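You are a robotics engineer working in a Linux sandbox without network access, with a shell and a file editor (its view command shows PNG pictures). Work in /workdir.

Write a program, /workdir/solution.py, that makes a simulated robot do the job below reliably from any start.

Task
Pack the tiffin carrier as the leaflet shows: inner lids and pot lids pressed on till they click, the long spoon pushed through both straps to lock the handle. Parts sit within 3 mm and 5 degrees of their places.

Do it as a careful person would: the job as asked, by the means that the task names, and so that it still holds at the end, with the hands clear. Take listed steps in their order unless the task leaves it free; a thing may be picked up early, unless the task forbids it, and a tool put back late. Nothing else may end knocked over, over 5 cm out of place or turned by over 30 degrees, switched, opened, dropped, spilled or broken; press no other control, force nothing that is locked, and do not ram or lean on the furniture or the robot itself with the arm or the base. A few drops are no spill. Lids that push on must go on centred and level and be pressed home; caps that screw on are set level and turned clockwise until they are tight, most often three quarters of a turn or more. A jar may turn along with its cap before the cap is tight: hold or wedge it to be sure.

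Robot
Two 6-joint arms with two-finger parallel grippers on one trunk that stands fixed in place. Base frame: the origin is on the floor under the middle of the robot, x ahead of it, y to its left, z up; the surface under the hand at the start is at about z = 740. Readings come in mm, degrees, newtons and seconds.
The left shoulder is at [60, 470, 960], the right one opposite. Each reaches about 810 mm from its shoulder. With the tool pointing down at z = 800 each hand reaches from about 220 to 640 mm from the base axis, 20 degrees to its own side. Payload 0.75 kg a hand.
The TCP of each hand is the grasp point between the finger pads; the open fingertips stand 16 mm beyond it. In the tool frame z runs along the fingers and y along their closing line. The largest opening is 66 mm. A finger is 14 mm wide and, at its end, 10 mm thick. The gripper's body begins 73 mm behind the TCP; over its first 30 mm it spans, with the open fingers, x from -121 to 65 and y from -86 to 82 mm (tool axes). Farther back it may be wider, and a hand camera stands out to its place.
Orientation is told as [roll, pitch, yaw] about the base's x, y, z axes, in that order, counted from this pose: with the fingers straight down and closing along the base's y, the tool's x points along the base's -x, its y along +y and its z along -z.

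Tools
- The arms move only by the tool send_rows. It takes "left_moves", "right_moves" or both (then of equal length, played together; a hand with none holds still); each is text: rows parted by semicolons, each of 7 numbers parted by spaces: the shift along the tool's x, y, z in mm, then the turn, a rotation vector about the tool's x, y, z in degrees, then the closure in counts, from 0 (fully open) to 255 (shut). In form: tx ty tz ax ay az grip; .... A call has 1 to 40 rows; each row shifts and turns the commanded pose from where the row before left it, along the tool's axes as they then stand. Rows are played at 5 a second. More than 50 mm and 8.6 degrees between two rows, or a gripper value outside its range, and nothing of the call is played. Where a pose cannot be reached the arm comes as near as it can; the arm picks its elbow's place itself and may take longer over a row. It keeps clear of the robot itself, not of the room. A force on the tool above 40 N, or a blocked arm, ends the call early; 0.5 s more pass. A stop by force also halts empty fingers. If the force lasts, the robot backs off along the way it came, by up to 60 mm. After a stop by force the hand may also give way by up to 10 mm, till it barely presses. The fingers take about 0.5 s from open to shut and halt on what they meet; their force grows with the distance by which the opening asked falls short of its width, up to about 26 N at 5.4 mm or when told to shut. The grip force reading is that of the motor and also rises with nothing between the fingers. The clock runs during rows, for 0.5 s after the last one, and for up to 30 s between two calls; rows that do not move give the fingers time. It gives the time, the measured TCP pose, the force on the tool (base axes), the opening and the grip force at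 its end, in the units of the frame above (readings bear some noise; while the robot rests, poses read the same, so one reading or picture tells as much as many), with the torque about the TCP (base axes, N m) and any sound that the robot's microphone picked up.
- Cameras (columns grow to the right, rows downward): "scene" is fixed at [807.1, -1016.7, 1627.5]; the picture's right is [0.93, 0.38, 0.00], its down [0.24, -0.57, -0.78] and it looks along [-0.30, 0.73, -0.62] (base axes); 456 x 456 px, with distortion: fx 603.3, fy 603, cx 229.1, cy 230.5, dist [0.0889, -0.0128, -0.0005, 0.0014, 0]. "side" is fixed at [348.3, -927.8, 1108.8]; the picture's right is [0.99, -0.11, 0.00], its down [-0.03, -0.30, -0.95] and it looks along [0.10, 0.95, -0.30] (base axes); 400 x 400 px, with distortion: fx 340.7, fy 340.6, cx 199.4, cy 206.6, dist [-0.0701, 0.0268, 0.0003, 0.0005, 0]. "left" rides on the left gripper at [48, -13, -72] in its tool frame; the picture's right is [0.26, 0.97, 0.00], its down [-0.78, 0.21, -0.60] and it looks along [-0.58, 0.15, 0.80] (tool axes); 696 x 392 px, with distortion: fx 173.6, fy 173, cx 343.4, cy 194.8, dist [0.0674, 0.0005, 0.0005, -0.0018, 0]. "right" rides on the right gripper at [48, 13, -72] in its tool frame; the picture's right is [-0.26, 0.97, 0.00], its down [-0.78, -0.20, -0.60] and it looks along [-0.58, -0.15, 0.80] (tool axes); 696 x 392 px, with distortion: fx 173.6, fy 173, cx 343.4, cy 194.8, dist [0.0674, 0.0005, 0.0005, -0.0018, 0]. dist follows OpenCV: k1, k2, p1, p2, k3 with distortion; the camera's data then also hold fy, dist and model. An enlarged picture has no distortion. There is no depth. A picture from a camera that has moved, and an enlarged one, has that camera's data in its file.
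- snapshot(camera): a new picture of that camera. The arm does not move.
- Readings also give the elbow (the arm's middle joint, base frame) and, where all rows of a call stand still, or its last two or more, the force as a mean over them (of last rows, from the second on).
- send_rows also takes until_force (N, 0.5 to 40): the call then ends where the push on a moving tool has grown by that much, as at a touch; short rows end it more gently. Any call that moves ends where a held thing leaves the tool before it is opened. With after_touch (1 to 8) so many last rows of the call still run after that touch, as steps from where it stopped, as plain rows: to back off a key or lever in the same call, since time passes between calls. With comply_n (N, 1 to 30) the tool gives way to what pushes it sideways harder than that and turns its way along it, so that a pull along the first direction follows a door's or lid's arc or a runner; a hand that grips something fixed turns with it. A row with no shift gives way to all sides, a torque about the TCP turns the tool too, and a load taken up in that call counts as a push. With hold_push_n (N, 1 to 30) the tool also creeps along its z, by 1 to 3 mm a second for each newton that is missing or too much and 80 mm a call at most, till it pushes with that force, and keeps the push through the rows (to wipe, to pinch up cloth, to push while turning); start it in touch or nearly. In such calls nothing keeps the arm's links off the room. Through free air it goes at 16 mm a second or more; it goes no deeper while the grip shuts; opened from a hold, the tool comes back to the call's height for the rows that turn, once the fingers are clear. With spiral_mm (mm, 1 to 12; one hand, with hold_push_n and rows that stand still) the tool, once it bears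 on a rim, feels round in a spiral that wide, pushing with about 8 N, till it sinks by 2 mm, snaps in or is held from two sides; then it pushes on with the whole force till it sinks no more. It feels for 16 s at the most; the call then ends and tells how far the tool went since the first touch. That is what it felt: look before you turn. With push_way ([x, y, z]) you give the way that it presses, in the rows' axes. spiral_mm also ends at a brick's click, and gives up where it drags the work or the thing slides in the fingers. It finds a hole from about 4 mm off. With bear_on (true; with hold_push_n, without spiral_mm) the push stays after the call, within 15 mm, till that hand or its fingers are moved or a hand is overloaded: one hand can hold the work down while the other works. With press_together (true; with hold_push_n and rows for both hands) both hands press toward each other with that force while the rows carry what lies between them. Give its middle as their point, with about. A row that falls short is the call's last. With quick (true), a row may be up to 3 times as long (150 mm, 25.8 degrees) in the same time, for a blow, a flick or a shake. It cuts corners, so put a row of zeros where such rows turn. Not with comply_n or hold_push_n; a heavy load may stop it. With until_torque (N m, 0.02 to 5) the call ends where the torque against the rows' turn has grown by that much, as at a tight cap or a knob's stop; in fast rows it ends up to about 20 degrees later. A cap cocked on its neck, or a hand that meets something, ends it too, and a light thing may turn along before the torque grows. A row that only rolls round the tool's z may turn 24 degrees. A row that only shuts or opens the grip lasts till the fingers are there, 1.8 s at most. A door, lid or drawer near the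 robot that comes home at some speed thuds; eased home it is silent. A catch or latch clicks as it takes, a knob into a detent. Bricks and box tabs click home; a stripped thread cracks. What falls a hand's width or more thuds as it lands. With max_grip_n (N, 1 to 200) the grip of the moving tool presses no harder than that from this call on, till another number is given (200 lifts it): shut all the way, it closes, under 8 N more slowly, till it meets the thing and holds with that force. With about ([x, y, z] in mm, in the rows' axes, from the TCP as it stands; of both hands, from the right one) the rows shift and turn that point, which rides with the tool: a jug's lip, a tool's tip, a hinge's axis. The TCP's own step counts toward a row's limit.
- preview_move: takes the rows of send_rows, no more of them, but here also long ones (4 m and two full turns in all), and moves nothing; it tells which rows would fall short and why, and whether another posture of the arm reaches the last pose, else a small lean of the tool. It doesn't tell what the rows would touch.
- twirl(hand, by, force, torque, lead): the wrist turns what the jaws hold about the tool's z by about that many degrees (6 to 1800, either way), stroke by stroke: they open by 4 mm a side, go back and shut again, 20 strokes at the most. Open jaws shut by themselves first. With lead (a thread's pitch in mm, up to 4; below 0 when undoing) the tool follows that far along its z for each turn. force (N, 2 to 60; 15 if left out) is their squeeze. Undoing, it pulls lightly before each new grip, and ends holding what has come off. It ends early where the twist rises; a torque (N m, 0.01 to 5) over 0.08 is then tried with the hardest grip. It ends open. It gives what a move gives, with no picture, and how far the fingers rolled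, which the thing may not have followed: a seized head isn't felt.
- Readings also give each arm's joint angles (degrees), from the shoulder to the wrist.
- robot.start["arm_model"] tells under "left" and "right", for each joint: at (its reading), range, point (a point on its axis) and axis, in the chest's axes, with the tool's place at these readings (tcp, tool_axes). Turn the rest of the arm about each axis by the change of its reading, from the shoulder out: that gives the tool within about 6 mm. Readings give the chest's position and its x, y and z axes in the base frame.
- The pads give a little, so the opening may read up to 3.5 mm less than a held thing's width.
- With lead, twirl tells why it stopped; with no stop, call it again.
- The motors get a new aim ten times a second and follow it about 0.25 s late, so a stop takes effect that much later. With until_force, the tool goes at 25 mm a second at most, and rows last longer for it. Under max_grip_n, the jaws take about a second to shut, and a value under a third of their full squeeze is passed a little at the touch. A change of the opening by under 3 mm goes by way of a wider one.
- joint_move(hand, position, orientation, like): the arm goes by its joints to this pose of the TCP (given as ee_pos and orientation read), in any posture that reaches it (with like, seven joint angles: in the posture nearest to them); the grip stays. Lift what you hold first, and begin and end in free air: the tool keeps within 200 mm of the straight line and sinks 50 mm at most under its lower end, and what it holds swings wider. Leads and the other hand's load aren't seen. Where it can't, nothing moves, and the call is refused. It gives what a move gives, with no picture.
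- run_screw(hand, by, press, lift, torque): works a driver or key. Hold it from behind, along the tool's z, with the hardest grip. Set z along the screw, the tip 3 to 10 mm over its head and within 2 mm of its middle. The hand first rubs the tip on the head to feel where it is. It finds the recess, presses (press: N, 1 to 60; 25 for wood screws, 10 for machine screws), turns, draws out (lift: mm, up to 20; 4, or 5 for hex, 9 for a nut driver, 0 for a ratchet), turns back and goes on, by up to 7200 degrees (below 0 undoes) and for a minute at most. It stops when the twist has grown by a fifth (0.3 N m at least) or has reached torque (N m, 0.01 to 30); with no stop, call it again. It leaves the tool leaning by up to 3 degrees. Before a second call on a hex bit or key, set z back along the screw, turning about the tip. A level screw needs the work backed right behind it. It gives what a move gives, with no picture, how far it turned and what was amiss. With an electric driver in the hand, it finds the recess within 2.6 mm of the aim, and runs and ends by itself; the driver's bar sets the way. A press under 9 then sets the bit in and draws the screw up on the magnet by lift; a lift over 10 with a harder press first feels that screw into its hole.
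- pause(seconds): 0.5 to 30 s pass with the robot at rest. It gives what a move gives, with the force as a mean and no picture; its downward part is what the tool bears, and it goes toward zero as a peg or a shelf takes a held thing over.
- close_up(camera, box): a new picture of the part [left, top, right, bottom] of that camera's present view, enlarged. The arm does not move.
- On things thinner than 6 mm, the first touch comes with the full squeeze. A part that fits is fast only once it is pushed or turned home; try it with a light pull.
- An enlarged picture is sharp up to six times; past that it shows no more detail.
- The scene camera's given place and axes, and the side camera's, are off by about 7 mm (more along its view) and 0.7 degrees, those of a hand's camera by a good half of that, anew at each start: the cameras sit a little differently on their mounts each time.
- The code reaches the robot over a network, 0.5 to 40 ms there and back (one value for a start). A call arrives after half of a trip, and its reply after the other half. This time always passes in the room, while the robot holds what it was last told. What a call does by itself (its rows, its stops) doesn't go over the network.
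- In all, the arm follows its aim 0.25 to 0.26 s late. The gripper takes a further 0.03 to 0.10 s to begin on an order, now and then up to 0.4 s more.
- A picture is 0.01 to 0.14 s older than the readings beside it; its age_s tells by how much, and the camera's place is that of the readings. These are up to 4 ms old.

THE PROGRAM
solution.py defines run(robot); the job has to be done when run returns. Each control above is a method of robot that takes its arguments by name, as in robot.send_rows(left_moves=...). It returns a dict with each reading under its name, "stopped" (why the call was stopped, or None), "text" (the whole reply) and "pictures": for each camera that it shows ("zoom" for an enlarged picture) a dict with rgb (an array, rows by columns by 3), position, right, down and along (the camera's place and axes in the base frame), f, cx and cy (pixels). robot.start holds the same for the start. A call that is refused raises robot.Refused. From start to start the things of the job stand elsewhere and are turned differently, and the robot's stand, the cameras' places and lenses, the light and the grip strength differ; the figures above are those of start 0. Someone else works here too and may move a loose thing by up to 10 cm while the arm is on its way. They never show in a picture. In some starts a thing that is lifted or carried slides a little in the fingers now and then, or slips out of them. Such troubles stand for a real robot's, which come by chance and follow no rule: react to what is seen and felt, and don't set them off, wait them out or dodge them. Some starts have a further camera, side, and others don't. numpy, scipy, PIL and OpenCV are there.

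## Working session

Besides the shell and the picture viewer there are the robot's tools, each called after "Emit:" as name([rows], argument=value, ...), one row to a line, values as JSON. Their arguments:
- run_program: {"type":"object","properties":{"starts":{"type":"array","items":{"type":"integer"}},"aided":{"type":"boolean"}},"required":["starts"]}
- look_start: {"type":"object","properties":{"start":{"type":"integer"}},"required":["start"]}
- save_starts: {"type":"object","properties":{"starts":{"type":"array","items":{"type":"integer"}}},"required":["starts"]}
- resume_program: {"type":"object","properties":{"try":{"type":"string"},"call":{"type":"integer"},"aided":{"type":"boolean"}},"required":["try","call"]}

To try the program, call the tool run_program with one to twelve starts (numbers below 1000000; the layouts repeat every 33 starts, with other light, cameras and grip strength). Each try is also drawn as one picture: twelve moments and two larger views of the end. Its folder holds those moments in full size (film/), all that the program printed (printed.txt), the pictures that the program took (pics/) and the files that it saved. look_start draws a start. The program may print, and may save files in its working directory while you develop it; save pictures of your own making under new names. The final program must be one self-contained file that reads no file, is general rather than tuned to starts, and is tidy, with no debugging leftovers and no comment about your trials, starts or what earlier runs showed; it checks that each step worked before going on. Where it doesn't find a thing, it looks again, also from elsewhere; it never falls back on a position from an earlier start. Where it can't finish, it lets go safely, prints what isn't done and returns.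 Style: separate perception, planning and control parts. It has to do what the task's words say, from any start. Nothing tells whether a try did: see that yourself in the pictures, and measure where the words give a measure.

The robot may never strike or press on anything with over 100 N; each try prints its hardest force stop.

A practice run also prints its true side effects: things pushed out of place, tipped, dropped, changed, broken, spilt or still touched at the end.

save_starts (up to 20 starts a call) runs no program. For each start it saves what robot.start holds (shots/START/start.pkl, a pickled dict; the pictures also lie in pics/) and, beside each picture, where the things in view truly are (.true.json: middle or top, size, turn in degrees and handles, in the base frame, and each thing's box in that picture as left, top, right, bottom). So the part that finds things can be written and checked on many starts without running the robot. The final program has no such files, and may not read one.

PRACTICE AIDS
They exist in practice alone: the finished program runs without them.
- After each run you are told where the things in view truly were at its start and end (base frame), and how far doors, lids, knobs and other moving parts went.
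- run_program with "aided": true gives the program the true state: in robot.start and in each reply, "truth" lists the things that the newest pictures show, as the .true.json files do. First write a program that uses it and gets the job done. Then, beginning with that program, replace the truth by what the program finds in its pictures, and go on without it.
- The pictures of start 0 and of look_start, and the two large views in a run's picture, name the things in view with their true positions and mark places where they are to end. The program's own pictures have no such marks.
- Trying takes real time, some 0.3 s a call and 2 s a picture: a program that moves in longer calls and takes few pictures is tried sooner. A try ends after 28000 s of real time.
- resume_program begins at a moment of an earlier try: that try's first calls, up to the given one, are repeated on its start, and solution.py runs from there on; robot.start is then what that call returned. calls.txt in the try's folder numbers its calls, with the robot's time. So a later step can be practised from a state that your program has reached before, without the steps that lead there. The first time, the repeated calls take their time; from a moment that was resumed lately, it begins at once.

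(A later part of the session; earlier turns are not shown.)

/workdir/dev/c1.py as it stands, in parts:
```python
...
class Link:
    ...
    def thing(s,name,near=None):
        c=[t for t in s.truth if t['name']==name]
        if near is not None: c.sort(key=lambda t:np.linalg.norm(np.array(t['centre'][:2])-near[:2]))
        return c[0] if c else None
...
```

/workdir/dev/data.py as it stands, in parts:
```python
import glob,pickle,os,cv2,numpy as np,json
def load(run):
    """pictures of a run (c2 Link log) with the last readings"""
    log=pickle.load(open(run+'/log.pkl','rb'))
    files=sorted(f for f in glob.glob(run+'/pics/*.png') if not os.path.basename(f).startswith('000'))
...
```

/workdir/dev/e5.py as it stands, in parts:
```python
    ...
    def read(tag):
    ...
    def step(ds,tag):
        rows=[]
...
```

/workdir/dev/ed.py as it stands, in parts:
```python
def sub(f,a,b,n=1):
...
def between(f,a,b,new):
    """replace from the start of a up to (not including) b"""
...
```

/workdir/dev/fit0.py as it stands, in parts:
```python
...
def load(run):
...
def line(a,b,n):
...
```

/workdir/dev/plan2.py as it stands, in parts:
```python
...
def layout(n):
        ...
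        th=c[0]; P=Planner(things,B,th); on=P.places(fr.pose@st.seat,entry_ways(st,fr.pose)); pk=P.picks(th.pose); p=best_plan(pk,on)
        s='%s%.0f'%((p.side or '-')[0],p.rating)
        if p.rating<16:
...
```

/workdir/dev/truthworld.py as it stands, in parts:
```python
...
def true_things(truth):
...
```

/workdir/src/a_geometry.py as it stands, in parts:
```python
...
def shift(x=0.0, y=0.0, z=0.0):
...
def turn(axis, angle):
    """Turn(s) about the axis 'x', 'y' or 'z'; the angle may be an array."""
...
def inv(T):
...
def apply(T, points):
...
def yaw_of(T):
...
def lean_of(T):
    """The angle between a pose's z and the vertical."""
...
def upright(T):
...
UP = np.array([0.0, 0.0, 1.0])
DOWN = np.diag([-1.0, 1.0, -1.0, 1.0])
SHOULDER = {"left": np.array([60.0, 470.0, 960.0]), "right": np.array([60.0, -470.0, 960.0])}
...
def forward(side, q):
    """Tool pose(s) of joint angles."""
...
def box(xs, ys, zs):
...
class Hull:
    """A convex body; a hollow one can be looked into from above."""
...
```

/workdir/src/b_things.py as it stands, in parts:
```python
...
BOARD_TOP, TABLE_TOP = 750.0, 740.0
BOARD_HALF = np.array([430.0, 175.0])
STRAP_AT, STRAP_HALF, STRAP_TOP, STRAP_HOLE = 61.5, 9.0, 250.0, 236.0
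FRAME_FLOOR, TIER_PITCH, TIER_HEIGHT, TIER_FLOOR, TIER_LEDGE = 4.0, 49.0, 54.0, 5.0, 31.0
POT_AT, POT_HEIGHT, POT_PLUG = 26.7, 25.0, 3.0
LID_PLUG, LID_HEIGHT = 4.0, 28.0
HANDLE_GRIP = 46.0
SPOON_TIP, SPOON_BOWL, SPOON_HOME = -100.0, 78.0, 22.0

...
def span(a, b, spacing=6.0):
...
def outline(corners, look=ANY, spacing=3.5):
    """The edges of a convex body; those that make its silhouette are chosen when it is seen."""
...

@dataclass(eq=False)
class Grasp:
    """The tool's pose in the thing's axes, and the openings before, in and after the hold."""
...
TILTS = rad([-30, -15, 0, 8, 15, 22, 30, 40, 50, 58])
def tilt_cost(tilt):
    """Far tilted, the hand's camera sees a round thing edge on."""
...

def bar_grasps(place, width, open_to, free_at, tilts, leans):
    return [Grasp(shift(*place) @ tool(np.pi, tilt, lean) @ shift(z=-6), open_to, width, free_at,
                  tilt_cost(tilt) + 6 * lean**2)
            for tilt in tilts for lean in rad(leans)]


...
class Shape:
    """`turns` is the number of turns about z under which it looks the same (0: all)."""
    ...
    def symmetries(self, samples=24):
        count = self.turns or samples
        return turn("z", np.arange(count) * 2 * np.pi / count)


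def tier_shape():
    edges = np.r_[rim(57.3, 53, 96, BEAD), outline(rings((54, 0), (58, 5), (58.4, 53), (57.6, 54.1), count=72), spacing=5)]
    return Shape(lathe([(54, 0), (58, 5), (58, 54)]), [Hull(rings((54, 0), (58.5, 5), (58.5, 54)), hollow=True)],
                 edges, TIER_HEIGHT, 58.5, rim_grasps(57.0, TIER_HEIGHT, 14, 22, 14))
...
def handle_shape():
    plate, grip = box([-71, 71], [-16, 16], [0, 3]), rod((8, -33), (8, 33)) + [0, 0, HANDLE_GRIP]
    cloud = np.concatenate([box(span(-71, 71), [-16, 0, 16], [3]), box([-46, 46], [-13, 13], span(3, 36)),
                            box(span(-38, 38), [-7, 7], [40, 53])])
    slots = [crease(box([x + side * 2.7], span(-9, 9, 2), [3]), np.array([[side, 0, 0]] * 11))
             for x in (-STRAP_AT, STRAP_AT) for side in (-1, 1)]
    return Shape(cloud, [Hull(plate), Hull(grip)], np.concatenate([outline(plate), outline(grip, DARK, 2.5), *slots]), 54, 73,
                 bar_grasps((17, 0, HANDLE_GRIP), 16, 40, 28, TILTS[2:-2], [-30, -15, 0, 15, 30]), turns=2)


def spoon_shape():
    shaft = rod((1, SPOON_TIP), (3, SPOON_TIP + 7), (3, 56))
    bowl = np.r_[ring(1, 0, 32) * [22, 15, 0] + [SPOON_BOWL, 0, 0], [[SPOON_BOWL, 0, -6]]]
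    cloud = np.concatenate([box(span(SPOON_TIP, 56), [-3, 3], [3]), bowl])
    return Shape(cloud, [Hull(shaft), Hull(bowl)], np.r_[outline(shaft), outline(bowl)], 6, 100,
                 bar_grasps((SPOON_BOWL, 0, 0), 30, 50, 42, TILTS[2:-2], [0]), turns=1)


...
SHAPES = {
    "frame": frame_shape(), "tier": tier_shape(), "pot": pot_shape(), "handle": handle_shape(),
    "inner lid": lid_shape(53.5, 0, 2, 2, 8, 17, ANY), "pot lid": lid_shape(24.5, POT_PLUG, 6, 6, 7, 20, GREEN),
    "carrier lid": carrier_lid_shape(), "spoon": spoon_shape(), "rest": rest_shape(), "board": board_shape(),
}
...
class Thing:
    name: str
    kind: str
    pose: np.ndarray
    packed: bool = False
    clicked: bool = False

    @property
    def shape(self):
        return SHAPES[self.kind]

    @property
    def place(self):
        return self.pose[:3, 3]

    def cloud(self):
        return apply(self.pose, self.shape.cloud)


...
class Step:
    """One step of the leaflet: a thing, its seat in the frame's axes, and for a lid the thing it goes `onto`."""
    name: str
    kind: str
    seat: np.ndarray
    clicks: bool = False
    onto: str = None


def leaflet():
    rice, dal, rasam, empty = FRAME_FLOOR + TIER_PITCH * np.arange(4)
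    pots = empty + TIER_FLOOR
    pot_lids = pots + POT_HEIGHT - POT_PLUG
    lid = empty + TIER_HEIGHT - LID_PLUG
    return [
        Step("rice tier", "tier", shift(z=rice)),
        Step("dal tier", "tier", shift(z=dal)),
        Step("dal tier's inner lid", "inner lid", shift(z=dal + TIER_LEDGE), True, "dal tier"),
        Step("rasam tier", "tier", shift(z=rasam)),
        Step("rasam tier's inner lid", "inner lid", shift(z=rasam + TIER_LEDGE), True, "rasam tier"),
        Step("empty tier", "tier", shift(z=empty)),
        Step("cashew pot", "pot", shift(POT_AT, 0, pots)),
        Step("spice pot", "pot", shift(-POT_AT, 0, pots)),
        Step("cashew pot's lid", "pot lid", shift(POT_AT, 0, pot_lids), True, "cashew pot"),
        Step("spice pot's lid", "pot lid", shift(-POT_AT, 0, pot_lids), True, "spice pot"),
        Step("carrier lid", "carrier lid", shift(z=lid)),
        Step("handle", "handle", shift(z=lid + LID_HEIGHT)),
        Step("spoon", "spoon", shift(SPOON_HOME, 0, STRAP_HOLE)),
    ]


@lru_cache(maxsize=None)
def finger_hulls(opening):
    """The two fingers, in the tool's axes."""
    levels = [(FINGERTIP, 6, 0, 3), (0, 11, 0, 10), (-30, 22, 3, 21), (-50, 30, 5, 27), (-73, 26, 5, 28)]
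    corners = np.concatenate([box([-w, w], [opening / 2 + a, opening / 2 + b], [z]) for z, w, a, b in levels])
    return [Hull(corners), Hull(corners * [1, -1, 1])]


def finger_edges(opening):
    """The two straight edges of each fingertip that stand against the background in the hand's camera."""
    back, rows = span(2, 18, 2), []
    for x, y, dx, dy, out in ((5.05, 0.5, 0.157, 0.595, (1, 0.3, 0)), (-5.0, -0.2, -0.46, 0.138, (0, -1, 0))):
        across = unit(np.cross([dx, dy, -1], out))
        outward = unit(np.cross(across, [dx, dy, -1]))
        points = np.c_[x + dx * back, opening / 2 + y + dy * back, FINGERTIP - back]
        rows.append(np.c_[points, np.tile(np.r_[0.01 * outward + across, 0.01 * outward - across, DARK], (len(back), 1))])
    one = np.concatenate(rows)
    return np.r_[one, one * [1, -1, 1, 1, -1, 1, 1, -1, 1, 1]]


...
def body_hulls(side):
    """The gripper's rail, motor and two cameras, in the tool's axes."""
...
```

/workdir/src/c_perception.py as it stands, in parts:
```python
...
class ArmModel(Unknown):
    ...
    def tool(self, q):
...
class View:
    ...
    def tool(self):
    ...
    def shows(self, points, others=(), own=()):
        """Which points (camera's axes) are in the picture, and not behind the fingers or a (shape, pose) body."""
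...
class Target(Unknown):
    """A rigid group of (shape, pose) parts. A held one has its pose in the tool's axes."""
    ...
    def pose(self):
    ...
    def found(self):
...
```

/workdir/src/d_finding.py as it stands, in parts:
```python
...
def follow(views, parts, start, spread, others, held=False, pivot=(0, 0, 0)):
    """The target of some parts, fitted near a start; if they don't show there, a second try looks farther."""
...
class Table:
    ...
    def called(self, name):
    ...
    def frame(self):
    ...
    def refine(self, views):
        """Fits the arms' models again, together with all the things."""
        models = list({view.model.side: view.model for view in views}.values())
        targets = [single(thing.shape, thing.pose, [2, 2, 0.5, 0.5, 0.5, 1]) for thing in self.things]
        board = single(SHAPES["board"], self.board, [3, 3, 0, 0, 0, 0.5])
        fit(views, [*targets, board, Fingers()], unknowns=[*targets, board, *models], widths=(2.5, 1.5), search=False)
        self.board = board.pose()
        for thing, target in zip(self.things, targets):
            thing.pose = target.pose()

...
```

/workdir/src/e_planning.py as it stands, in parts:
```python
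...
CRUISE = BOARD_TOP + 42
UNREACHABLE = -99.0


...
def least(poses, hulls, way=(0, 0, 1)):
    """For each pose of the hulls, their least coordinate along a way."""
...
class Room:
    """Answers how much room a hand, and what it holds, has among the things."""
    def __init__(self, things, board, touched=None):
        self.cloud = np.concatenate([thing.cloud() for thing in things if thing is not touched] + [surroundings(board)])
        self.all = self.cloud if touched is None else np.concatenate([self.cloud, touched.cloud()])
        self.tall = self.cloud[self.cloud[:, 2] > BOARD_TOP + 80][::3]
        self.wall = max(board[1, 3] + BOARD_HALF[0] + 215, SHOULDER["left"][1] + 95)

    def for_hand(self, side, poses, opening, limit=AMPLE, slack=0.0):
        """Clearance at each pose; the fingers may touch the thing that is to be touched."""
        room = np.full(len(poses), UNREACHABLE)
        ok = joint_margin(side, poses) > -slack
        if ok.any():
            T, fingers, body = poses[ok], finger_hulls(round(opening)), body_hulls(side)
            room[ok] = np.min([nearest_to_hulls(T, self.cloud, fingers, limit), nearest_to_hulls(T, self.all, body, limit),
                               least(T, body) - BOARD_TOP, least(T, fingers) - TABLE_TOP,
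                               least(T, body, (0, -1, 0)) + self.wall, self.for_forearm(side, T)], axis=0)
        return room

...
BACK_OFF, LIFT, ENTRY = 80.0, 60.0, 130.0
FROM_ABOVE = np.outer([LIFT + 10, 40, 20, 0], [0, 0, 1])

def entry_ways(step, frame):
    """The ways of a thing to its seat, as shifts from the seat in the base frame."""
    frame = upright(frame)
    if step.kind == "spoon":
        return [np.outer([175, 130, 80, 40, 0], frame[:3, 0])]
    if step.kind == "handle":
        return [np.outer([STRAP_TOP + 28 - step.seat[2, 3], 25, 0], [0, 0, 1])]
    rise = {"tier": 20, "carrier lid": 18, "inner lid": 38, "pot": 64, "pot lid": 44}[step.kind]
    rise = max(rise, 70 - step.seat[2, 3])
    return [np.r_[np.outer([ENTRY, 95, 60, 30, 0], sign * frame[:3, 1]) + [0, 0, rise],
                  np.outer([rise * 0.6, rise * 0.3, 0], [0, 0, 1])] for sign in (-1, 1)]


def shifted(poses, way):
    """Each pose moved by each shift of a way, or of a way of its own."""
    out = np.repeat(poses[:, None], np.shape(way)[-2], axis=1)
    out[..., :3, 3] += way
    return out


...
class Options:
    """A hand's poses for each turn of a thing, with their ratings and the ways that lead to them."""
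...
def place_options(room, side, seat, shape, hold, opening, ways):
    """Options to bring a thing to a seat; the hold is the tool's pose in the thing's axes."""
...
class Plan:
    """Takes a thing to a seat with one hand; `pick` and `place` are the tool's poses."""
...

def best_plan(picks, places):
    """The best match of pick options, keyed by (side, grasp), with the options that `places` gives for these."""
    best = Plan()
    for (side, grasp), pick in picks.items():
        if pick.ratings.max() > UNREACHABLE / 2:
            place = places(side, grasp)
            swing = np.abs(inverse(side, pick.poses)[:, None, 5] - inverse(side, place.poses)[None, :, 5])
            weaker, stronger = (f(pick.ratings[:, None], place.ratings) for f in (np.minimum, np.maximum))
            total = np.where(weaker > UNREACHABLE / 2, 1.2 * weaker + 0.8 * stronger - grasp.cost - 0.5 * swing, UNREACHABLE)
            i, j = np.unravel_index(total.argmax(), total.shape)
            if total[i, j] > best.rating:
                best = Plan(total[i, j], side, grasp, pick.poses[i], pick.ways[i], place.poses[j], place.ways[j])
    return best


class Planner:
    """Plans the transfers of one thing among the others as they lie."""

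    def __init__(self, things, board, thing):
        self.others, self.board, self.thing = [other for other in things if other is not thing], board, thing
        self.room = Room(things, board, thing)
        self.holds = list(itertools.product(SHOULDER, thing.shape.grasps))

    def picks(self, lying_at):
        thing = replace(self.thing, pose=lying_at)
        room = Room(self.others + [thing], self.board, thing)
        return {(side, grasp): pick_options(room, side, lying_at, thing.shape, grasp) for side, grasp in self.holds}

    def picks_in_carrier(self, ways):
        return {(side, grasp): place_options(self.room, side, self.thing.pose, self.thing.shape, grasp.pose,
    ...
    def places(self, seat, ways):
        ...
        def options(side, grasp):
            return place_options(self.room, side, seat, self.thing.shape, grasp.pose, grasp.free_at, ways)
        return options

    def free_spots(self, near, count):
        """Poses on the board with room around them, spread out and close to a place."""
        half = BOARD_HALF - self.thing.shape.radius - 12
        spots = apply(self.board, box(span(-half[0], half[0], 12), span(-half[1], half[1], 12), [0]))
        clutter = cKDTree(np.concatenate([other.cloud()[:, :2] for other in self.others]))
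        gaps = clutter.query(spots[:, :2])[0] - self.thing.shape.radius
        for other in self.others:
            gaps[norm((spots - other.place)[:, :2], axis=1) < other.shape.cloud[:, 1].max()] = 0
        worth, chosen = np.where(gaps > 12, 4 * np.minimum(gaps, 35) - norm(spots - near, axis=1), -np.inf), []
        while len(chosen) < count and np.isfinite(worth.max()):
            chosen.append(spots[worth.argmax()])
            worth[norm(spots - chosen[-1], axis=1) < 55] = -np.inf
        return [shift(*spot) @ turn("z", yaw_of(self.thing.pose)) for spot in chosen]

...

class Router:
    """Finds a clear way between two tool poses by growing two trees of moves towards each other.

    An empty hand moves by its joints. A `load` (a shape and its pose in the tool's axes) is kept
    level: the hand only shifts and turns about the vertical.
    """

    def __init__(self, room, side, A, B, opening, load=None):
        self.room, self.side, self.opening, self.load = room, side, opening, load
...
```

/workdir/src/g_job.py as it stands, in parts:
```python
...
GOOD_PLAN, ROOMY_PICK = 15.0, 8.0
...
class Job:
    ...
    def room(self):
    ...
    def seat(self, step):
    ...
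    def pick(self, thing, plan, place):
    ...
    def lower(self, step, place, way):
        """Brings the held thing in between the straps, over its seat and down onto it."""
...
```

```bash
cd /workdir; cat > /tmp/v1.py <<'E'
def variant(views,cp,c,e,co):
    f=follow(views,cp,c['start'],c['spread'],co,False,c['pivot'])
    rest=[Target([p for p in cp if p[0] is not SHAPES['frame']],f.pose(),np.zeros(6))] if len(cp)>1 else []
    return follow(views,[p for p in cp if p[0] is SHAPES['frame']],f.pose(),[1.5,1.5,1,.2,.2,1],co+rest,False,c['pivot'])
E
cat > /tmp/v3.py <<'E'
def variant(views,cp,c,e,co):
    return follow(views,cp,c['start'],[3,3,2,.12,.12,1.5],co,False,c['pivot'])
E
R="021_start0 021_start18 021_start4 021_start3"; export OMP_NUM_THREADS=1
(python3 dev/ev2.py /tmp/v1.py $R > /tmp/a.txt &  python3 dev/ev2.py /tmp/v3.py $R > /tmp/b.txt; wait); grep -E "^(tier|pot [au])" /tmp/a.txt; echo;  grep -E "^(tier|pot [au])" /tmp/b.txt
```

```text
pot all 8 mean [0.4, -0.0, 0.5, 97.3, 87.7, 72.4, 0.8] sd [0.5, 0.48, 0.44] max [1.3 0.9 1.4 1.6] min [93.8 50.   2. ]
pot up 8 mean [0.4, 0.0, 0.5, 98.3, 47.0, 17.4, 0.7] sd [0.59, 0.5, 0.36] max [1.5 0.7 1.1 1.6] min [96.3  0.   0. ]
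tier all 16 mean [0.4, -0.0, 0.8, 87.3, 93.8, 237.4, 0.5] sd [0.71, 0.58, 1.68] max [1.8 1.4 4.7 1. ] min [ 77.4  83.7 178. ]
tier out 16 mean [-0.1, -0.0, 0.3, 88.1, 92.2, 119.9, 0.6] sd [1.3, 0.77, 1.32] max [3.  1.7 2.4 1.7] min [75.9 73.8 95. ]
tier up 16 mean [-0.0, -0.0, 1.2, 89.3, 95.9, 112.2, 0.6] sd [0.81, 0.52, 0.77] max [1.6 1.2 2.6 2.6] min [81.7 91.8 77. ]

pot all 8 mean [0.7, -0.1, 0.5, 97.3, 87.7, 481.6, 0.8] sd [0.8, 0.42, 0.36] max [2.1 0.6 1.  1.7] min [ 93.8  78.7 294. ]
pot up 8 mean [0.6, 0.0, 0.5, 98.3, 92.8, 196.4, 0.7] sd [0.75, 0.52, 0.38] max [1.9 0.9 1.1 1.5] min [96.3 86.8 98. ]
tier all 16 mean [0.2, -0.0, 0.9, 87.3, 85.8, 359.6, 0.4] sd [0.66, 0.56, 1.53] max [1.8 1.3 5.9 1. ] min [ 77.4  71.5 199. ]
tier out 16 mean [-0.1, -0.1, 0.7, 88.1, 84.4, 196.2, 0.7] sd [1.22, 0.73, 1.89] max [3.1 1.6 6.5 1.9] min [ 75.9  68.1 102. ]
tier up 16 mean [-0.0, 0.0, 1.3, 89.3, 90.2, 157.0, 0.6] sd [0.85, 0.49, 0.7] max [1.6 1.  2.5 2.7] min [81.7 79.4 91. ]
```

```bash
cd /workdir; cat > /tmp/p.py <<'E'
exec(open('/workdir/dev/ed.py').read())
# ---- things
sub('b','''        return turn("z", np.arange(count) * 2 * np.pi / count)
''','''        return turn("z", np.arange(count) * 2 * np.pi / count)

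    def leeway(self, sideways, height, lean, yaw):
        """How far off its pose may be, in mm and degrees; what lies on its round shaft may roll."""
        return np.array([sideways, sideways, height, max(lean, 8 * (self.turns == 1)), lean, yaw * (self.turns > 0)])
''')
sub('b','SPOON_TIP, SPOON_BOWL, SPOON_HOME = -100.0, 78.0, 22.0','SPOON_TIP, SPOON_BOWL, SPOON_DEPTH, SPOON_HOME = -100.0, 78.0, 6.0, 22.0\nSPOON_ON_REST = shift(17, 0, 18)')
between('b','def bar_grasps','@dataclass(eq=False)\nclass Shape','''def bar_grasps(place, width, open_to, free_at, leans, cost=0.0):
    return [Grasp(shift(*place) @ tool(np.pi, tilt, lean) @ shift(z=-6), open_to, width, free_at,
                  cost + tilt_cost(tilt) + 6 * lean**2)
            for tilt in TILTS[2:-2] for lean in rad(leans)]


''')
sub('b','16, 40, 28, TILTS[2:-2], [-30','16, 40, 28, [-30')
sub('b','[[SPOON_BOWL, 0, -6]]','[[SPOON_BOWL, 0, -SPOON_DEPTH]]')
sub('b','''    return Shape(cloud, [Hull(shaft), Hull(bowl)], np.r_[outline(shaft), outline(bowl)], 6, 100,
                 bar_grasps((SPOON_BOWL, 0, 0), 30, 50, 42, TILTS[2:-2], [0]), turns=1)''','''    deep, shallow = (bar_grasps((SPOON_BOWL, 0, z), 30, 50, 42, [0], cost=z) for z in (0, 7))
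    return Shape(cloud, [Hull(shaft), Hull(bowl)], np.r_[outline(shaft), outline(bowl)], 0, 100, deep + shallow, turns=1)''')
sub('b','    clicked: bool = False\n','    closed: bool = False\n')
between('b','    """One step of the leaflet','def leaflet','''    """One step of the leaflet: a thing, its seat in the frame's axes, and the tier or frame that it goes `into`.

    A lid that clicks names the thing that it `closes`.
    """
    name: str
    kind: str
    seat: np.ndarray
    into: str
    closes: str = None


''')
between('b','        Step("rice tier"','    ]\n\n\n@lru','''        Step("rice tier", "tier", shift(z=rice), "frame"),
        Step("dal tier", "tier", shift(z=dal), "rice tier"),
        Step("dal tier's inner lid", "inner lid", shift(z=dal + TIER_LEDGE), "dal tier", "dal tier"),
        Step("rasam tier", "tier", shift(z=rasam), "dal tier"),
        Step("rasam tier's inner lid", "inner lid", shift(z=rasam + TIER_LEDGE), "rasam tier", "rasam tier"),
        Step("empty tier", "tier", shift(z=empty), "rasam tier"),
        Step("cashew pot", "pot", shift(POT_AT, 0, pots), "empty tier"),
        Step("spice pot", "pot", shift(-POT_AT, 0, pots), "empty tier"),
        Step("cashew pot's lid", "pot lid", shift(POT_AT, 0, pot_lids), "empty tier", "cashew pot"),
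        Step("spice pot's lid", "pot lid", shift(-POT_AT, 0, pot_lids), "empty tier", "spice pot"),
        Step("carrier lid", "carrier lid", shift(z=lid), "empty tier"),
        Step("handle", "handle", shift(z=lid + LID_HEIGHT), "frame"),
        Step("spoon", "spoon", shift(SPOON_HOME, 0, STRAP_HOLE), "frame"),
''')
sub('b','def finger_edges(opening):','''@lru_cache(maxsize=None)
def jaws_hull(opening):
    """The two fingers with the gap between them."""
    return Hull(np.concatenate([finger.corners for finger in finger_hulls(opening)]))


def finger_edges(opening):''')
# ---- planning
sub('e','''        self.tall = self.cloud''','''        self.board = board
        self.tall = self.cloud''')
sub('e','poses[ok], finger_hulls(round(opening)), body_hulls(side)','poses[ok], [jaws_hull(round(opening))], body_hulls(side)')
sub('e','''            room[ok] = np.min([nearest''','''            on_board = (np.abs(apply(inv(self.board), T[:, :3, 3])[:, :2]) < BOARD_HALF - 12).all(1)
            room[ok] = np.min([nearest''')
sub('e','least(T, fingers) - TABLE_TOP,','8 * (least(T, fingers) - np.where(on_board, BOARD_TOP, TABLE_TOP)),')
between('e','def entry_ways','def shifted','''def entry_ways(step, frame):
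    """The ways of a thing to its seat, as shifts from the seat in the base frame.

    The spoon comes along the straps' line. All else comes from the side, the handle from where both straps
    show past it, and then down.
    """
    along, across = upright(frame)[:3, :2].T
    if step.kind == "spoon":
        return [np.outer([175, 130, 80, 40, 0], along)]
    rise = {"tier": 20, "carrier lid": 18, "inner lid": 38, "pot": 64, "pot lid": 44, "handle": 42}[step.kind]
    rise = max(rise, 70 - step.seat[2, 3])
    starts = [ENTRY * across] if step.kind != "handle" else [40 * along + 55 * across, 40 * along - 55 * across]
    return [np.r_[np.outer([1, 0.8, 0.63, 0.48, 0.35, 0.23, 0.11, 0], sign * start) + rise * UP, np.outer([0.6, 0.3, 0], rise * UP)]
            for start in starts for sign in (-1, 1)]


''')
sub('e','''    """Plans the transfers of one thing among the others as they lie."""

    def __init__(self, things, board, thing):
        self.others, self.board, self.thing = [other for other in things if other is not thing], board, thing
        self.room = Room(things, board, thing)
''','''    """Plans the transfers of one thing among the others as they lie; a (side, grasp) that was `tried` is rated lower."""

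    def __init__(self, things, board, thing, tried=()):
        self.others, self.board, self.thing = [other for other in things if other is not thing], board, thing
        self.room, self.tried = Room(things, board, thing), tried
''')
sub('e','''            return place_options(self.room, side, seat, self.thing.shape, grasp.pose, grasp.free_at, ways)
''','''            found = place_options(self.room, side, seat, self.thing.shape, grasp.pose, grasp.free_at, ways)
            return replace(found, ratings=found.ratings - 2 * self.tried.count((side, grasp)))
''')
E
python3 /tmp/p.py; export OMP_NUM_THREADS=1; sed -i "s/s='%s%.0f'%((p.side or '-')\[0\],p.rating)/s='%s%.0f'%((p.side or '-')[0],p.rating)+('t%.0f'%deg(lean_of(p.pick@DOWN)) if p.side and lean_of(p.pick@DOWN)>.58 else '')/" dev/plan2.py; (python3 dev/plan2.py 0 > /tmp/a.txt &  python3 dev/plan2.py 1 > /tmp/b.txt; wait); sort -n /tmp/a.txt /tmp/b.txt
```

```text
0 [415.  20.] r31 l31 l22t40 l32 l23 r30 r23 r20 r15(p16 R28) r26 l26t40 r27t37 r29 18s
1 [465. 120.] r5t40(p15 R6) l24 l21 l32 l24 l31 --99(p16 R31) --99(p15 R25) --99(p16 R30) --99(p16 R26) l11t50(p7 R12) l26t41 r27t40 35s
2 [460. -27.] r29 l26 l22t40 l30 l20t40 r31 r25 r23 r16 r27 --99(p-99 R-99) r26 r29 10s
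3 [415.  20.] r31 l32 l22t40 l32 l23 r30 r22 r20 r14(p16 R28) r26 l26t40 r27t37 r29 17s
4 [465. 120.] r4t40(p15 R6) l29 l21 l32 l26 l31 --99(p16 R21) l26 --99(p16 R30) --99(p16 R26) l26 l26t41 r27t40 27s
5 [465.  70.] r21t40 l24t33 l22t40 l32 l22 l28 --99(p16 R27) --99(p16 R21) --99(p16 R29) --99(p16 R24) l19t50 --99(p16 R28) r29 38s
6 [465.  70.] r21t40 l25 l22t40 l32 l22 l28 --99(p16 R27) --99(p16 R21) --99(p16 R29) --99(p16 R24) l26t40 --99(p16 R28) r29 38s
7 [465.  20.] r26 l30 l23t40 l31 l22t40 r28 r15(p16 R20) r8(p16 R7) --99(p16 R25) r17 --99(p-99 R-99) r25t37 r30 35s
8 [415. -80.] r32 l26t40 r23t40 l27 l11t40(p16 R24) r32 r30 r28 r26 r29 r28 r29 r28 20s
9 [465.  70.] r21t40 l32 l22t40 l32 l23 l28 --99(p16 R25) --99(p16 R21) --99(p16 R29) --99(p16 R24) l17t50 --99(p16 R29) r29 37s
10 [465. -30.] r30 l25t40 l21t40 l30 l20t40 r30 r25 r23 r16 r27 r10t40(p0 R10) r27 r29 11s
11 [415.  70.] r22t40 l31 l22 l31 l23 l30 --99(p16 R27) --99(p16 R22) --99(p16 R29) r13t40(p16 R25) l28 r25t37 r29 48s
12 [465. -30.] r31 l25t40 l21t40 l29 l20t40 r30 r25 r20 r16(p16 R17) r27 --99(p-99 R-99) r27 r29 15s
13 [415.  70.] r21 l30 l22t40 l32 l24 l30 --99(p16 R23) l22 --99(p16 R30) r14t40(p16 R25) l28 r27t41 r29 39s
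14 [411. -26.] r32 l25t34 l22t40 l30 l21t40 r32 r27 r25 r22 r28 r26t40 r28 r28 13s
15 [465. -30.] r31 l25t40 l22t40 l29 l20t40 r30 r25 r22 r17 r26 r21t40 r27 r29 9s
16 [415.  20.] r31 l24 l22t40 l32 l24 r30 r22 r20 r14(p16 R28) r26 l26t40 r27t37 r29 17s
17 [415.  70.] r21t40 l32 l22 l32 l24 l30 --99(p16 R30) --99(p16 R24) --99(p16 R30) r14t40(p16 R25) l28 r25t37 r29 55s
18 [415. -30.] r32 l30 l23t40 l30 l21t40 r32 r27 r26 r22 r28 r26t40 r28 r28 13s
19 [465.  70.] r21t40 l29 l22t40 l32 l23 l28 --99(p16 R20) --99(p16 R-99) --99(p16 R16) --99(p16 R12) l19t50 l30 r29 33s
20 [415.  20.] r31 l32 l22t40 l31 l24 r30 r23 r20 r15(p16 R28) r26 l26t40 r27t37 r29 17s
21 [415. -30.] r32 l25t40 l23t40 l31 l22t40 r32 r26 r25 r23 r28 r26t40 r28 r28 12s
22 [422.  78.] r22t40 l30 l23t40 l32 l24 l31 --99(p16 R30) --99(p16 R23) --99(p16 R30) --99(p16 R26) l24t40 r24t41 r31 54s
23 [426.  -2.] r29 l30 l23t40 l31 l22 r31 r27 r15(p16 R16) r22 r25 l29t40 r28 r24t40 32s
24 [415.  20.] r31 l31 l22 l32 l23 r30 r23 r20 r15(p16 R29) r26 r24t40 r27t37 r29 18s
25 [415.  20.] r31 l30 l23t40 l32 l23 r30 r23 r21 r14(p16 R29) r26 l26t40 r27t37 r29 18s
26 [415.  20.] r31 l31 l22 l31 l23 r30 r23 r19 r15(p16 R28) r26 l26t40 r27t37 r29 17s
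27 [415.  70.] r21t40 l32 l22 l32 l25 l29 --99(p16 R29) --99(p16 R24) --99(p16 R30) r14t40(p16 R25) l28 l28 r29 62s
28 [465.  70.] r21t40 l26 l22t40 l32 l22 l28 --99(p16 R23) --99(p16 R13) --99(p16 R27) --99(p16 R22) l19t50 l27 r29 35s
29 [415.  20.] r31 l32 l23t40 l32 l23 r30 r23 r20 r15(p16 R29) r26 l26t40 r27t37 r29 17s
30 [465. -30.] r31 l25t40 l21t40 l29 l20t40 r30 r25 r22 r17 r27 --99(p-99 R-99) r28 r29 10s
31 [415. -30.] r32 l24t35 l21t40 l30 l21t40 r32 r27 r25 r23 r28 r26t40 r28 r28 12s
32 [415.  70.] r22t40 l32 l23t40 l32 l24 l30 --99(p16 R23) l25 --99(p16 R30) r14t40(p16 R25) l28 r26t41 r29 39s
```

```bash
cd /workdir; cat > /tmp/t4.py <<'E'
exec(open('/workdir/dev/plan2.py').read().split("if __name__")[0])
def upto(n,k):
    things,B=layout(n); fr=[t for t in things if t.kind=='frame'][0]
    if fr.pose[:3,0]@(SHOULDER['right']-fr.place)<0: fr.pose=fr.pose@turn('z',np.pi)
    for i,st in enumerate(leaflet()):
        th=[t for t in things if not t.packed and t.kind==st.kind and (t.name==st.name or 'lid' in st.kind)][0]
        if i==k: return things,B,fr,st,th
        th.pose=fr.pose@st.seat; th.packed=True
if __name__=='__main__':
  for n,k in eval(sys.argv[1]):
    things,B,fr,st,th=upto(n,k); P=Planner(things,B,th); on=P.places(fr.pose@st.seat,entry_ways(st,fr.pose))
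    print(n,st.name,th.place,[(t.name[:9],*t.place[:2].round()) for t in things if not t.packed and abs(t.place[1])<260])
    print(' place',{s:max(on(s,g).ratings.max() for g in th.shape.grasps).round() for s in SHOULDER})
    pk=P.picks(th.pose)
    print('  ',' '.join('(%d,%d):%.0f/%.0f'%(*s[:2,3],best_plan(pk,P.places(s,[FROM_ABOVE])).rating,best_plan(P.picks(s),on).rating) for s in P.free_spots(fr.place,12)))
E
python3 /tmp/t4.py "[(19,7),(7,7),(4,0),(28,7)]" | sed 's/np.float64//g'
```

```text
19 spice pot [ 579.  -214.   749.5] [('frame', (465.0), (70.0)), ('spice pot', (579.0), (-214.0)), ('carrier l', (620.0), (70.0)), ('handle', (342.0), (-133.0)), ('spoon', (362.0), (78.0)), ('pot lid', (475.0), (-205.0)), ('rest', (362.0), (95.0))]
 place {'left': (10.0), 'right': (-99.0)}
   (521,177):-99/20 (521,-37):30/-99 (440,189):-99/21 (440,-49):32/-99 (486,-85):32/-99 (486,225):-99/23 (579,189):-99/23 (579,-49):29/-99 (406,236):-99/24 (429,-108):32/-99 (544,-96):32/-99 (544,236):-99/25
7 spice pot [ 659.  -248.   749.5] [('frame', (465.0), (20.0)), ('spice pot', (659.0), (-248.0)), ('carrier l', (620.0), (20.0)), ('spoon', (362.0), (28.0)), ('pot lid', (475.0), (-255.0)), ('rest', (362.0), (45.0))]
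 place {'left': (7.0), 'right': (-3.0)}
   (521,127):-99/-99 (521,-87):30/3 (429,-99):30/7 (440,139):-99/19 (475,-135):30/7 (486,175):-99/20 (579,139):-99/19 (579,-99):31/7 (383,-135):30/6 (406,186):-99/20 (533,-146):31/7 (544,186):-99/21
4 rice tier [600. -40. 750.] [('frame', (465.0), (120.0)), ('rice tier', (600.0), (-40.0)), ('empty tie', (459.0), (-20.0)), ('spice pot', (345.0), (-44.0)), ('carrier l', (620.0), (120.0)), ('handle', (385.0), (-180.0)), ('spoon', (362.0), (128.0)), ('pot lid', (475.0), (-155.0)), ('rest', (362.0), (145.0))]
 place {'left': (16.0), 'right': (-1.0)}
   (614,-35):25/5 (591,-95):29/6 (602,-155):28/6
28 spice pot [ 592.  -202.   749.5] [('frame', (465.0), (70.0)), ('spice pot', (592.0), (-202.0)), ('carrier l', (620.0), (70.0)), ('handle', (339.0), (-187.0)), ('spoon', (362.0), (78.0)), ('pot lid', (475.0), (-205.0)), ('rest', (362.0), (95.0))]
 place {'left': (10.0), 'right': (-99.0)}
   (521,177):-99/21 (521,-37):31/-99 (429,-49):32/13 (440,189):-99/20 (475,-85):32/-99 (486,225):-99/23 (579,189):-99/23 (579,-49):29/-99 (406,236):-99/24 (533,-96):32/-99 (544,236):-99/25 (417,-108):32/-99
```

```bash
cd /workdir; cat > /tmp/p.py <<'E'
exec(open('/workdir/dev/ed.py').read())
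between('e','    def free_spots','class Router','''    def free_spots(self, near, count, apart=55):
        """Poses on the board with room around them, spread out and close to a place."""
        half = BOARD_HALF - self.thing.shape.radius - 10
        spots = apply(self.board, box(span(-half[0], half[0], 10), span(-half[1], half[1], 10), [0]))
        clutter = cKDTree(np.concatenate([other.cloud()[:, :2] for other in self.others]))
        gaps = clutter.query(spots[:, :2])[0] - self.thing.shape.radius
        for other in self.others:
            gaps[norm((spots - other.place)[:, :2], axis=1) < other.shape.cloud[:, 1].max()] = 0
        worth, chosen = np.where(gaps > 12, 3 * np.minimum(gaps, 25) - norm(spots - near, axis=1), -np.inf), []
        while len(chosen) < count and np.isfinite(worth.max()):
            chosen.append(spots[worth.argmax()])
            worth[norm(spots - chosen[-1], axis=1) < apart] = -np.inf
        lift = -self.thing.shape.cloud[:, 2].min()
        return [shift(*spot + lift * UP) @ turn("z", yaw_of(self.thing.pose)) for spot in chosen]

    def relay(self, later, onward):
        """The best stop on the board, rated by the worse of the two transfers.

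        `later` is the planner for the second transfer, and `onward` gives its place options.
        """
        picks, best = self.picks(self.thing.pose), Transfer(self.thing, Plan())
        for spot in self.free_spots(BETWEEN_ARMS, 12, 28) + self.free_spots(called(self.others, "frame").place, 8):
            first = best_plan(picks, self.places(spot, [FROM_ABOVE]))
            if first.rating > best.plan.rating:
                first.rating = min(first.rating, best_plan(later.picks(spot), onward).rating)
                best = max(best, Transfer(self.thing, first, spot), key=lambda transfer: transfer.plan.rating)
        return best

    def spot_for(self, side, hold, grasp, joints):
        """A transfer of the held thing to a safe spot: the spoon's rest, or a free one close by."""
        rests = [other.pose @ T @ SPOON_ON_REST for other in self.others for T in other.shape.symmetries()
                 if (self.thing.kind, other.kind) == ("spoon", "rest")]
        here = {(side, grasp): Options(forward(side, joints)[None], np.zeros(1), [None])}
        for spots in (rests, self.free_spots(self.thing.place, 16)):
            transfers = [Transfer(self.thing, best_plan(here, self.places(spot, [FROM_ABOVE])), spot) for spot in spots]
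            if any(transfer.plan.side for transfer in transfers):
                return max(transfers, key=lambda transfer: transfer.plan.rating)
        return None


def seat_of(step, things):
    """A step's seat. A lid goes where its vessel is; all else halves the stray of the tier that it goes into."""
    frame, seat = called(things, "frame").pose, step.seat.copy()
    packed = {thing.name: thing for thing in things if thing.packed}
    if step.closes in packed and not packed[step.closes].closed:
        seat[:2, 3] = apply(inv(frame), packed[step.closes].place)[:2]
    elif step.into in packed:
        seat[:2, 3] += 0.5 * apply(inv(frame), packed[step.into].place)[:2]
    return frame @ seat


def thing_for(step, things):
    """Of like things, the one nearest to the frame goes first."""
    fitting = [thing for thing in things if not thing.packed and thing.name in (step.name, step.kind)]
    return min(fitting, key=lambda thing: norm(thing.place - called(things, "frame").place), default=None)


def to_seat(planner, step, things):
    return planner.places(seat_of(step, things), entry_ways(step, called(things, "frame").pose))


def clearing(things, board, steps):
    """The transfer to a free spot of a thing that the growing stack would put out of reach, if there is one."""
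    foreseen = [replace(thing) for thing in things]
    for step in steps:
        thing = thing_for(step, foreseen)
        if thing is None:
            continue
        if step is not steps[0] and norm((thing.place - called(things, "frame").place)[:2]) < 260:
            later = Planner(foreseen, board, thing)
            if max(pick.ratings.max() for pick in later.picks(thing.pose).values()) < ROOMY_PICK:
                transfer = Planner(things, board, things[foreseen.index(thing)]).relay(later, to_seat(later, step, foreseen))
                if transfer.plan.rating > GOOD_PLAN:
                    return transfer
        thing.pose, thing.packed = seat_of(step, foreseen), True
    return None


def transfer_for(step, thing, things, board, tried):
    """The next transfer of a step's thing: to its seat, or to a spot from which it gets there more safely."""
    planner = Planner(things, board, thing, tried)
    onward = to_seat(planner, step, things)
    if thing.packed:
        return Transfer(thing, best_plan(planner.picks_in_carrier(entry_ways(step, called(things, "frame").pose)), onward))
    direct = Transfer(thing, best_plan(planner.picks(thing.pose), onward))
    if direct.plan.rating < GOOD_PLAN:
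        relay = planner.relay(planner, onward)
        if relay.plan.rating > direct.plan.rating + 4:
            return relay
    return direct


''')
sub('e','def spot_for(self, side, hold, grasp, joints):','def spot_for(self, side, grasp, hand):')
sub('e','Options(forward(side, joints)[None]','Options(hand[None]')
sub('e','UNREACHABLE = -99.0\n','UNREACHABLE, ROOMY_PICK, GOOD_PLAN = -99.0, 8.0, 15.0\nBETWEEN_ARMS = np.array([350.0, 0.0, BOARD_TOP])\n')
sub('e','def best_plan(','''@dataclass
class Transfer:
    """Takes a thing to a spot on the board, or without one to its seat."""
    thing: Thing
    plan: Plan
    spot: np.ndarray = None


def best_plan(''')
sub('b','@dataclass\nclass Step:','''def called(things, name):
    return next((thing for thing in things if thing.name == name), None)


@dataclass
class Step:''')
E
python3 /tmp/p.py; cat > dev/plan2.py <<'E'
exec(open('/workdir/dev/pv.py').read())
def layout(n):
    tr={}
    for f in sorted(glob.glob('shots/%d/**/*.true.json'%n,recursive=True)):
        d=json.load(open(f)); d=d if isinstance(d,list) else d.get('things',d)
        for t in d: tr[(t['name'],tuple(t['centre']))]=t
    return true_things(list(tr.values()))
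if __name__=='__main__':
  for n in eval(sys.argv[1]):
    things,B=layout(n); fr=called(things,'frame'); t0=time.time(); fr.packed=True
    if fr.pose[:3,0]@(SHOULDER['right']-fr.place)<0: fr.pose=fr.pose@turn('z',np.pi)
    out=[]; steps=leaflet()
    for i,st in enumerate(steps):
      for k in range(4):
        th=thing_for(st,things)
        if not th: out.append('?'); things.append(Thing(st.name,st.kind,fr.pose@st.seat,True)); break
        t=clearing(things,B,steps[i:]) or transfer_for(st,th,things,B,[]); p=t.plan
        s='%s%.0f'%((p.side or '-')[0],p.rating)+('t%.0f'%deg(lean_of(p.pick@DOWN)) if p.side and lean_of(p.pick@DOWN)>.72 else '')
        if t.spot is not None: out.append('[%s%s>%d,%d]'%('' if t.thing is th else t.thing.name[:9]+' ',s,*t.spot[:2,3])); t.thing.pose=t.spot
        else: out.append(s); th.pose=fr.pose@st.seat; th.packed=True; break
    print(n,' '.join(out),'%.0fs'%(time.time()-t0),flush=True)
E
export OMP_NUM_THREADS=1; (timeout 570 python3 dev/plan2.py "[1,2,5,7,10,19,22,27,30]" > /tmp/a.txt &  timeout 570 python3 dev/plan2.py "[4,8,9,11,12,15,23,28,0]" > /tmp/b.txt; wait); sort -n /tmp/a.txt /tmp/b.txt
```

```text
1 [carrier l l29>578,204] r5 l24 l21 l32 l24 l31 [r31>369,-28] l31 [r26>369,-28] l26 [r30>369,-57] l30 [r26>369,-28] l26 l30 l26t41 r27 103s
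2 [carrier l r23>534,-370] r29 l26 l22 l30 l20 r31 r25 r23 r17 r26 r30 r26 r29 20s
4 r4 l29 l21 l32 l26 l31 [r28>417,-57] l28 l26 [r30>369,-57] l30 [r26>369,-28] l26 l26 l26t41 r27 78s
5 r21 l24 l22 l32 l22 l28 [r27>369,-98] l27 [r22>379,-68] l22 [r29>369,-98] l29 [r24>379,-68] l24 l19t50 [r29>437,-88] l29 r29 114s
7 r26 l30 l23 l31 l22 r28 [r21>369,-148] l21 [r20>408,158] l20 [r26>379,-118] l26 r17 --99 r25 r30 95s
8 r32 l26 r23 l27 [l24>348,128] r24 r32 r30 r28 r26 r29 r28 r29 r28 36s
9 r21 l32 l22 l32 l23 l28 [r29>319,-59] l29 [r25>319,69] l25 [r29>319,-59] l29 [r24>348,-98] l24 l17t50 [r30>377,-118] l30 r29 124s
10 [carrier l r15>607,-44] r30 l25 l21 l30 l20 r30 r25 r23 r17 r27 r15 r27 r29 17s
11 r22 l31 l22 l31 l23 l30 [r30>319,-98] l30 [r25>319,-68] l25 [r30>319,-68] l30 [r25>348,-88] l25 l28 r25 r29 157s
12 r31 l25 l21 l29 l20 r30 r25 r20 r16 r27 --99 r27 r29 21s
15 r31 l25 l22 l29 l20 r30 r25 r22 r16 r27t43 r21 r27 r29 15s
19 r21 l29 l22 l32 l23 l28 [r21>417,-98] l21 [r16>427,-68] l16 [r21>417,-38] l21 [r20>417,-38] l20 l19t50 l30 r29 111s
23 r29 l30 l23 l31 l22 r31 r27 r15 r22 r25 l29 r28 r24 70s
```

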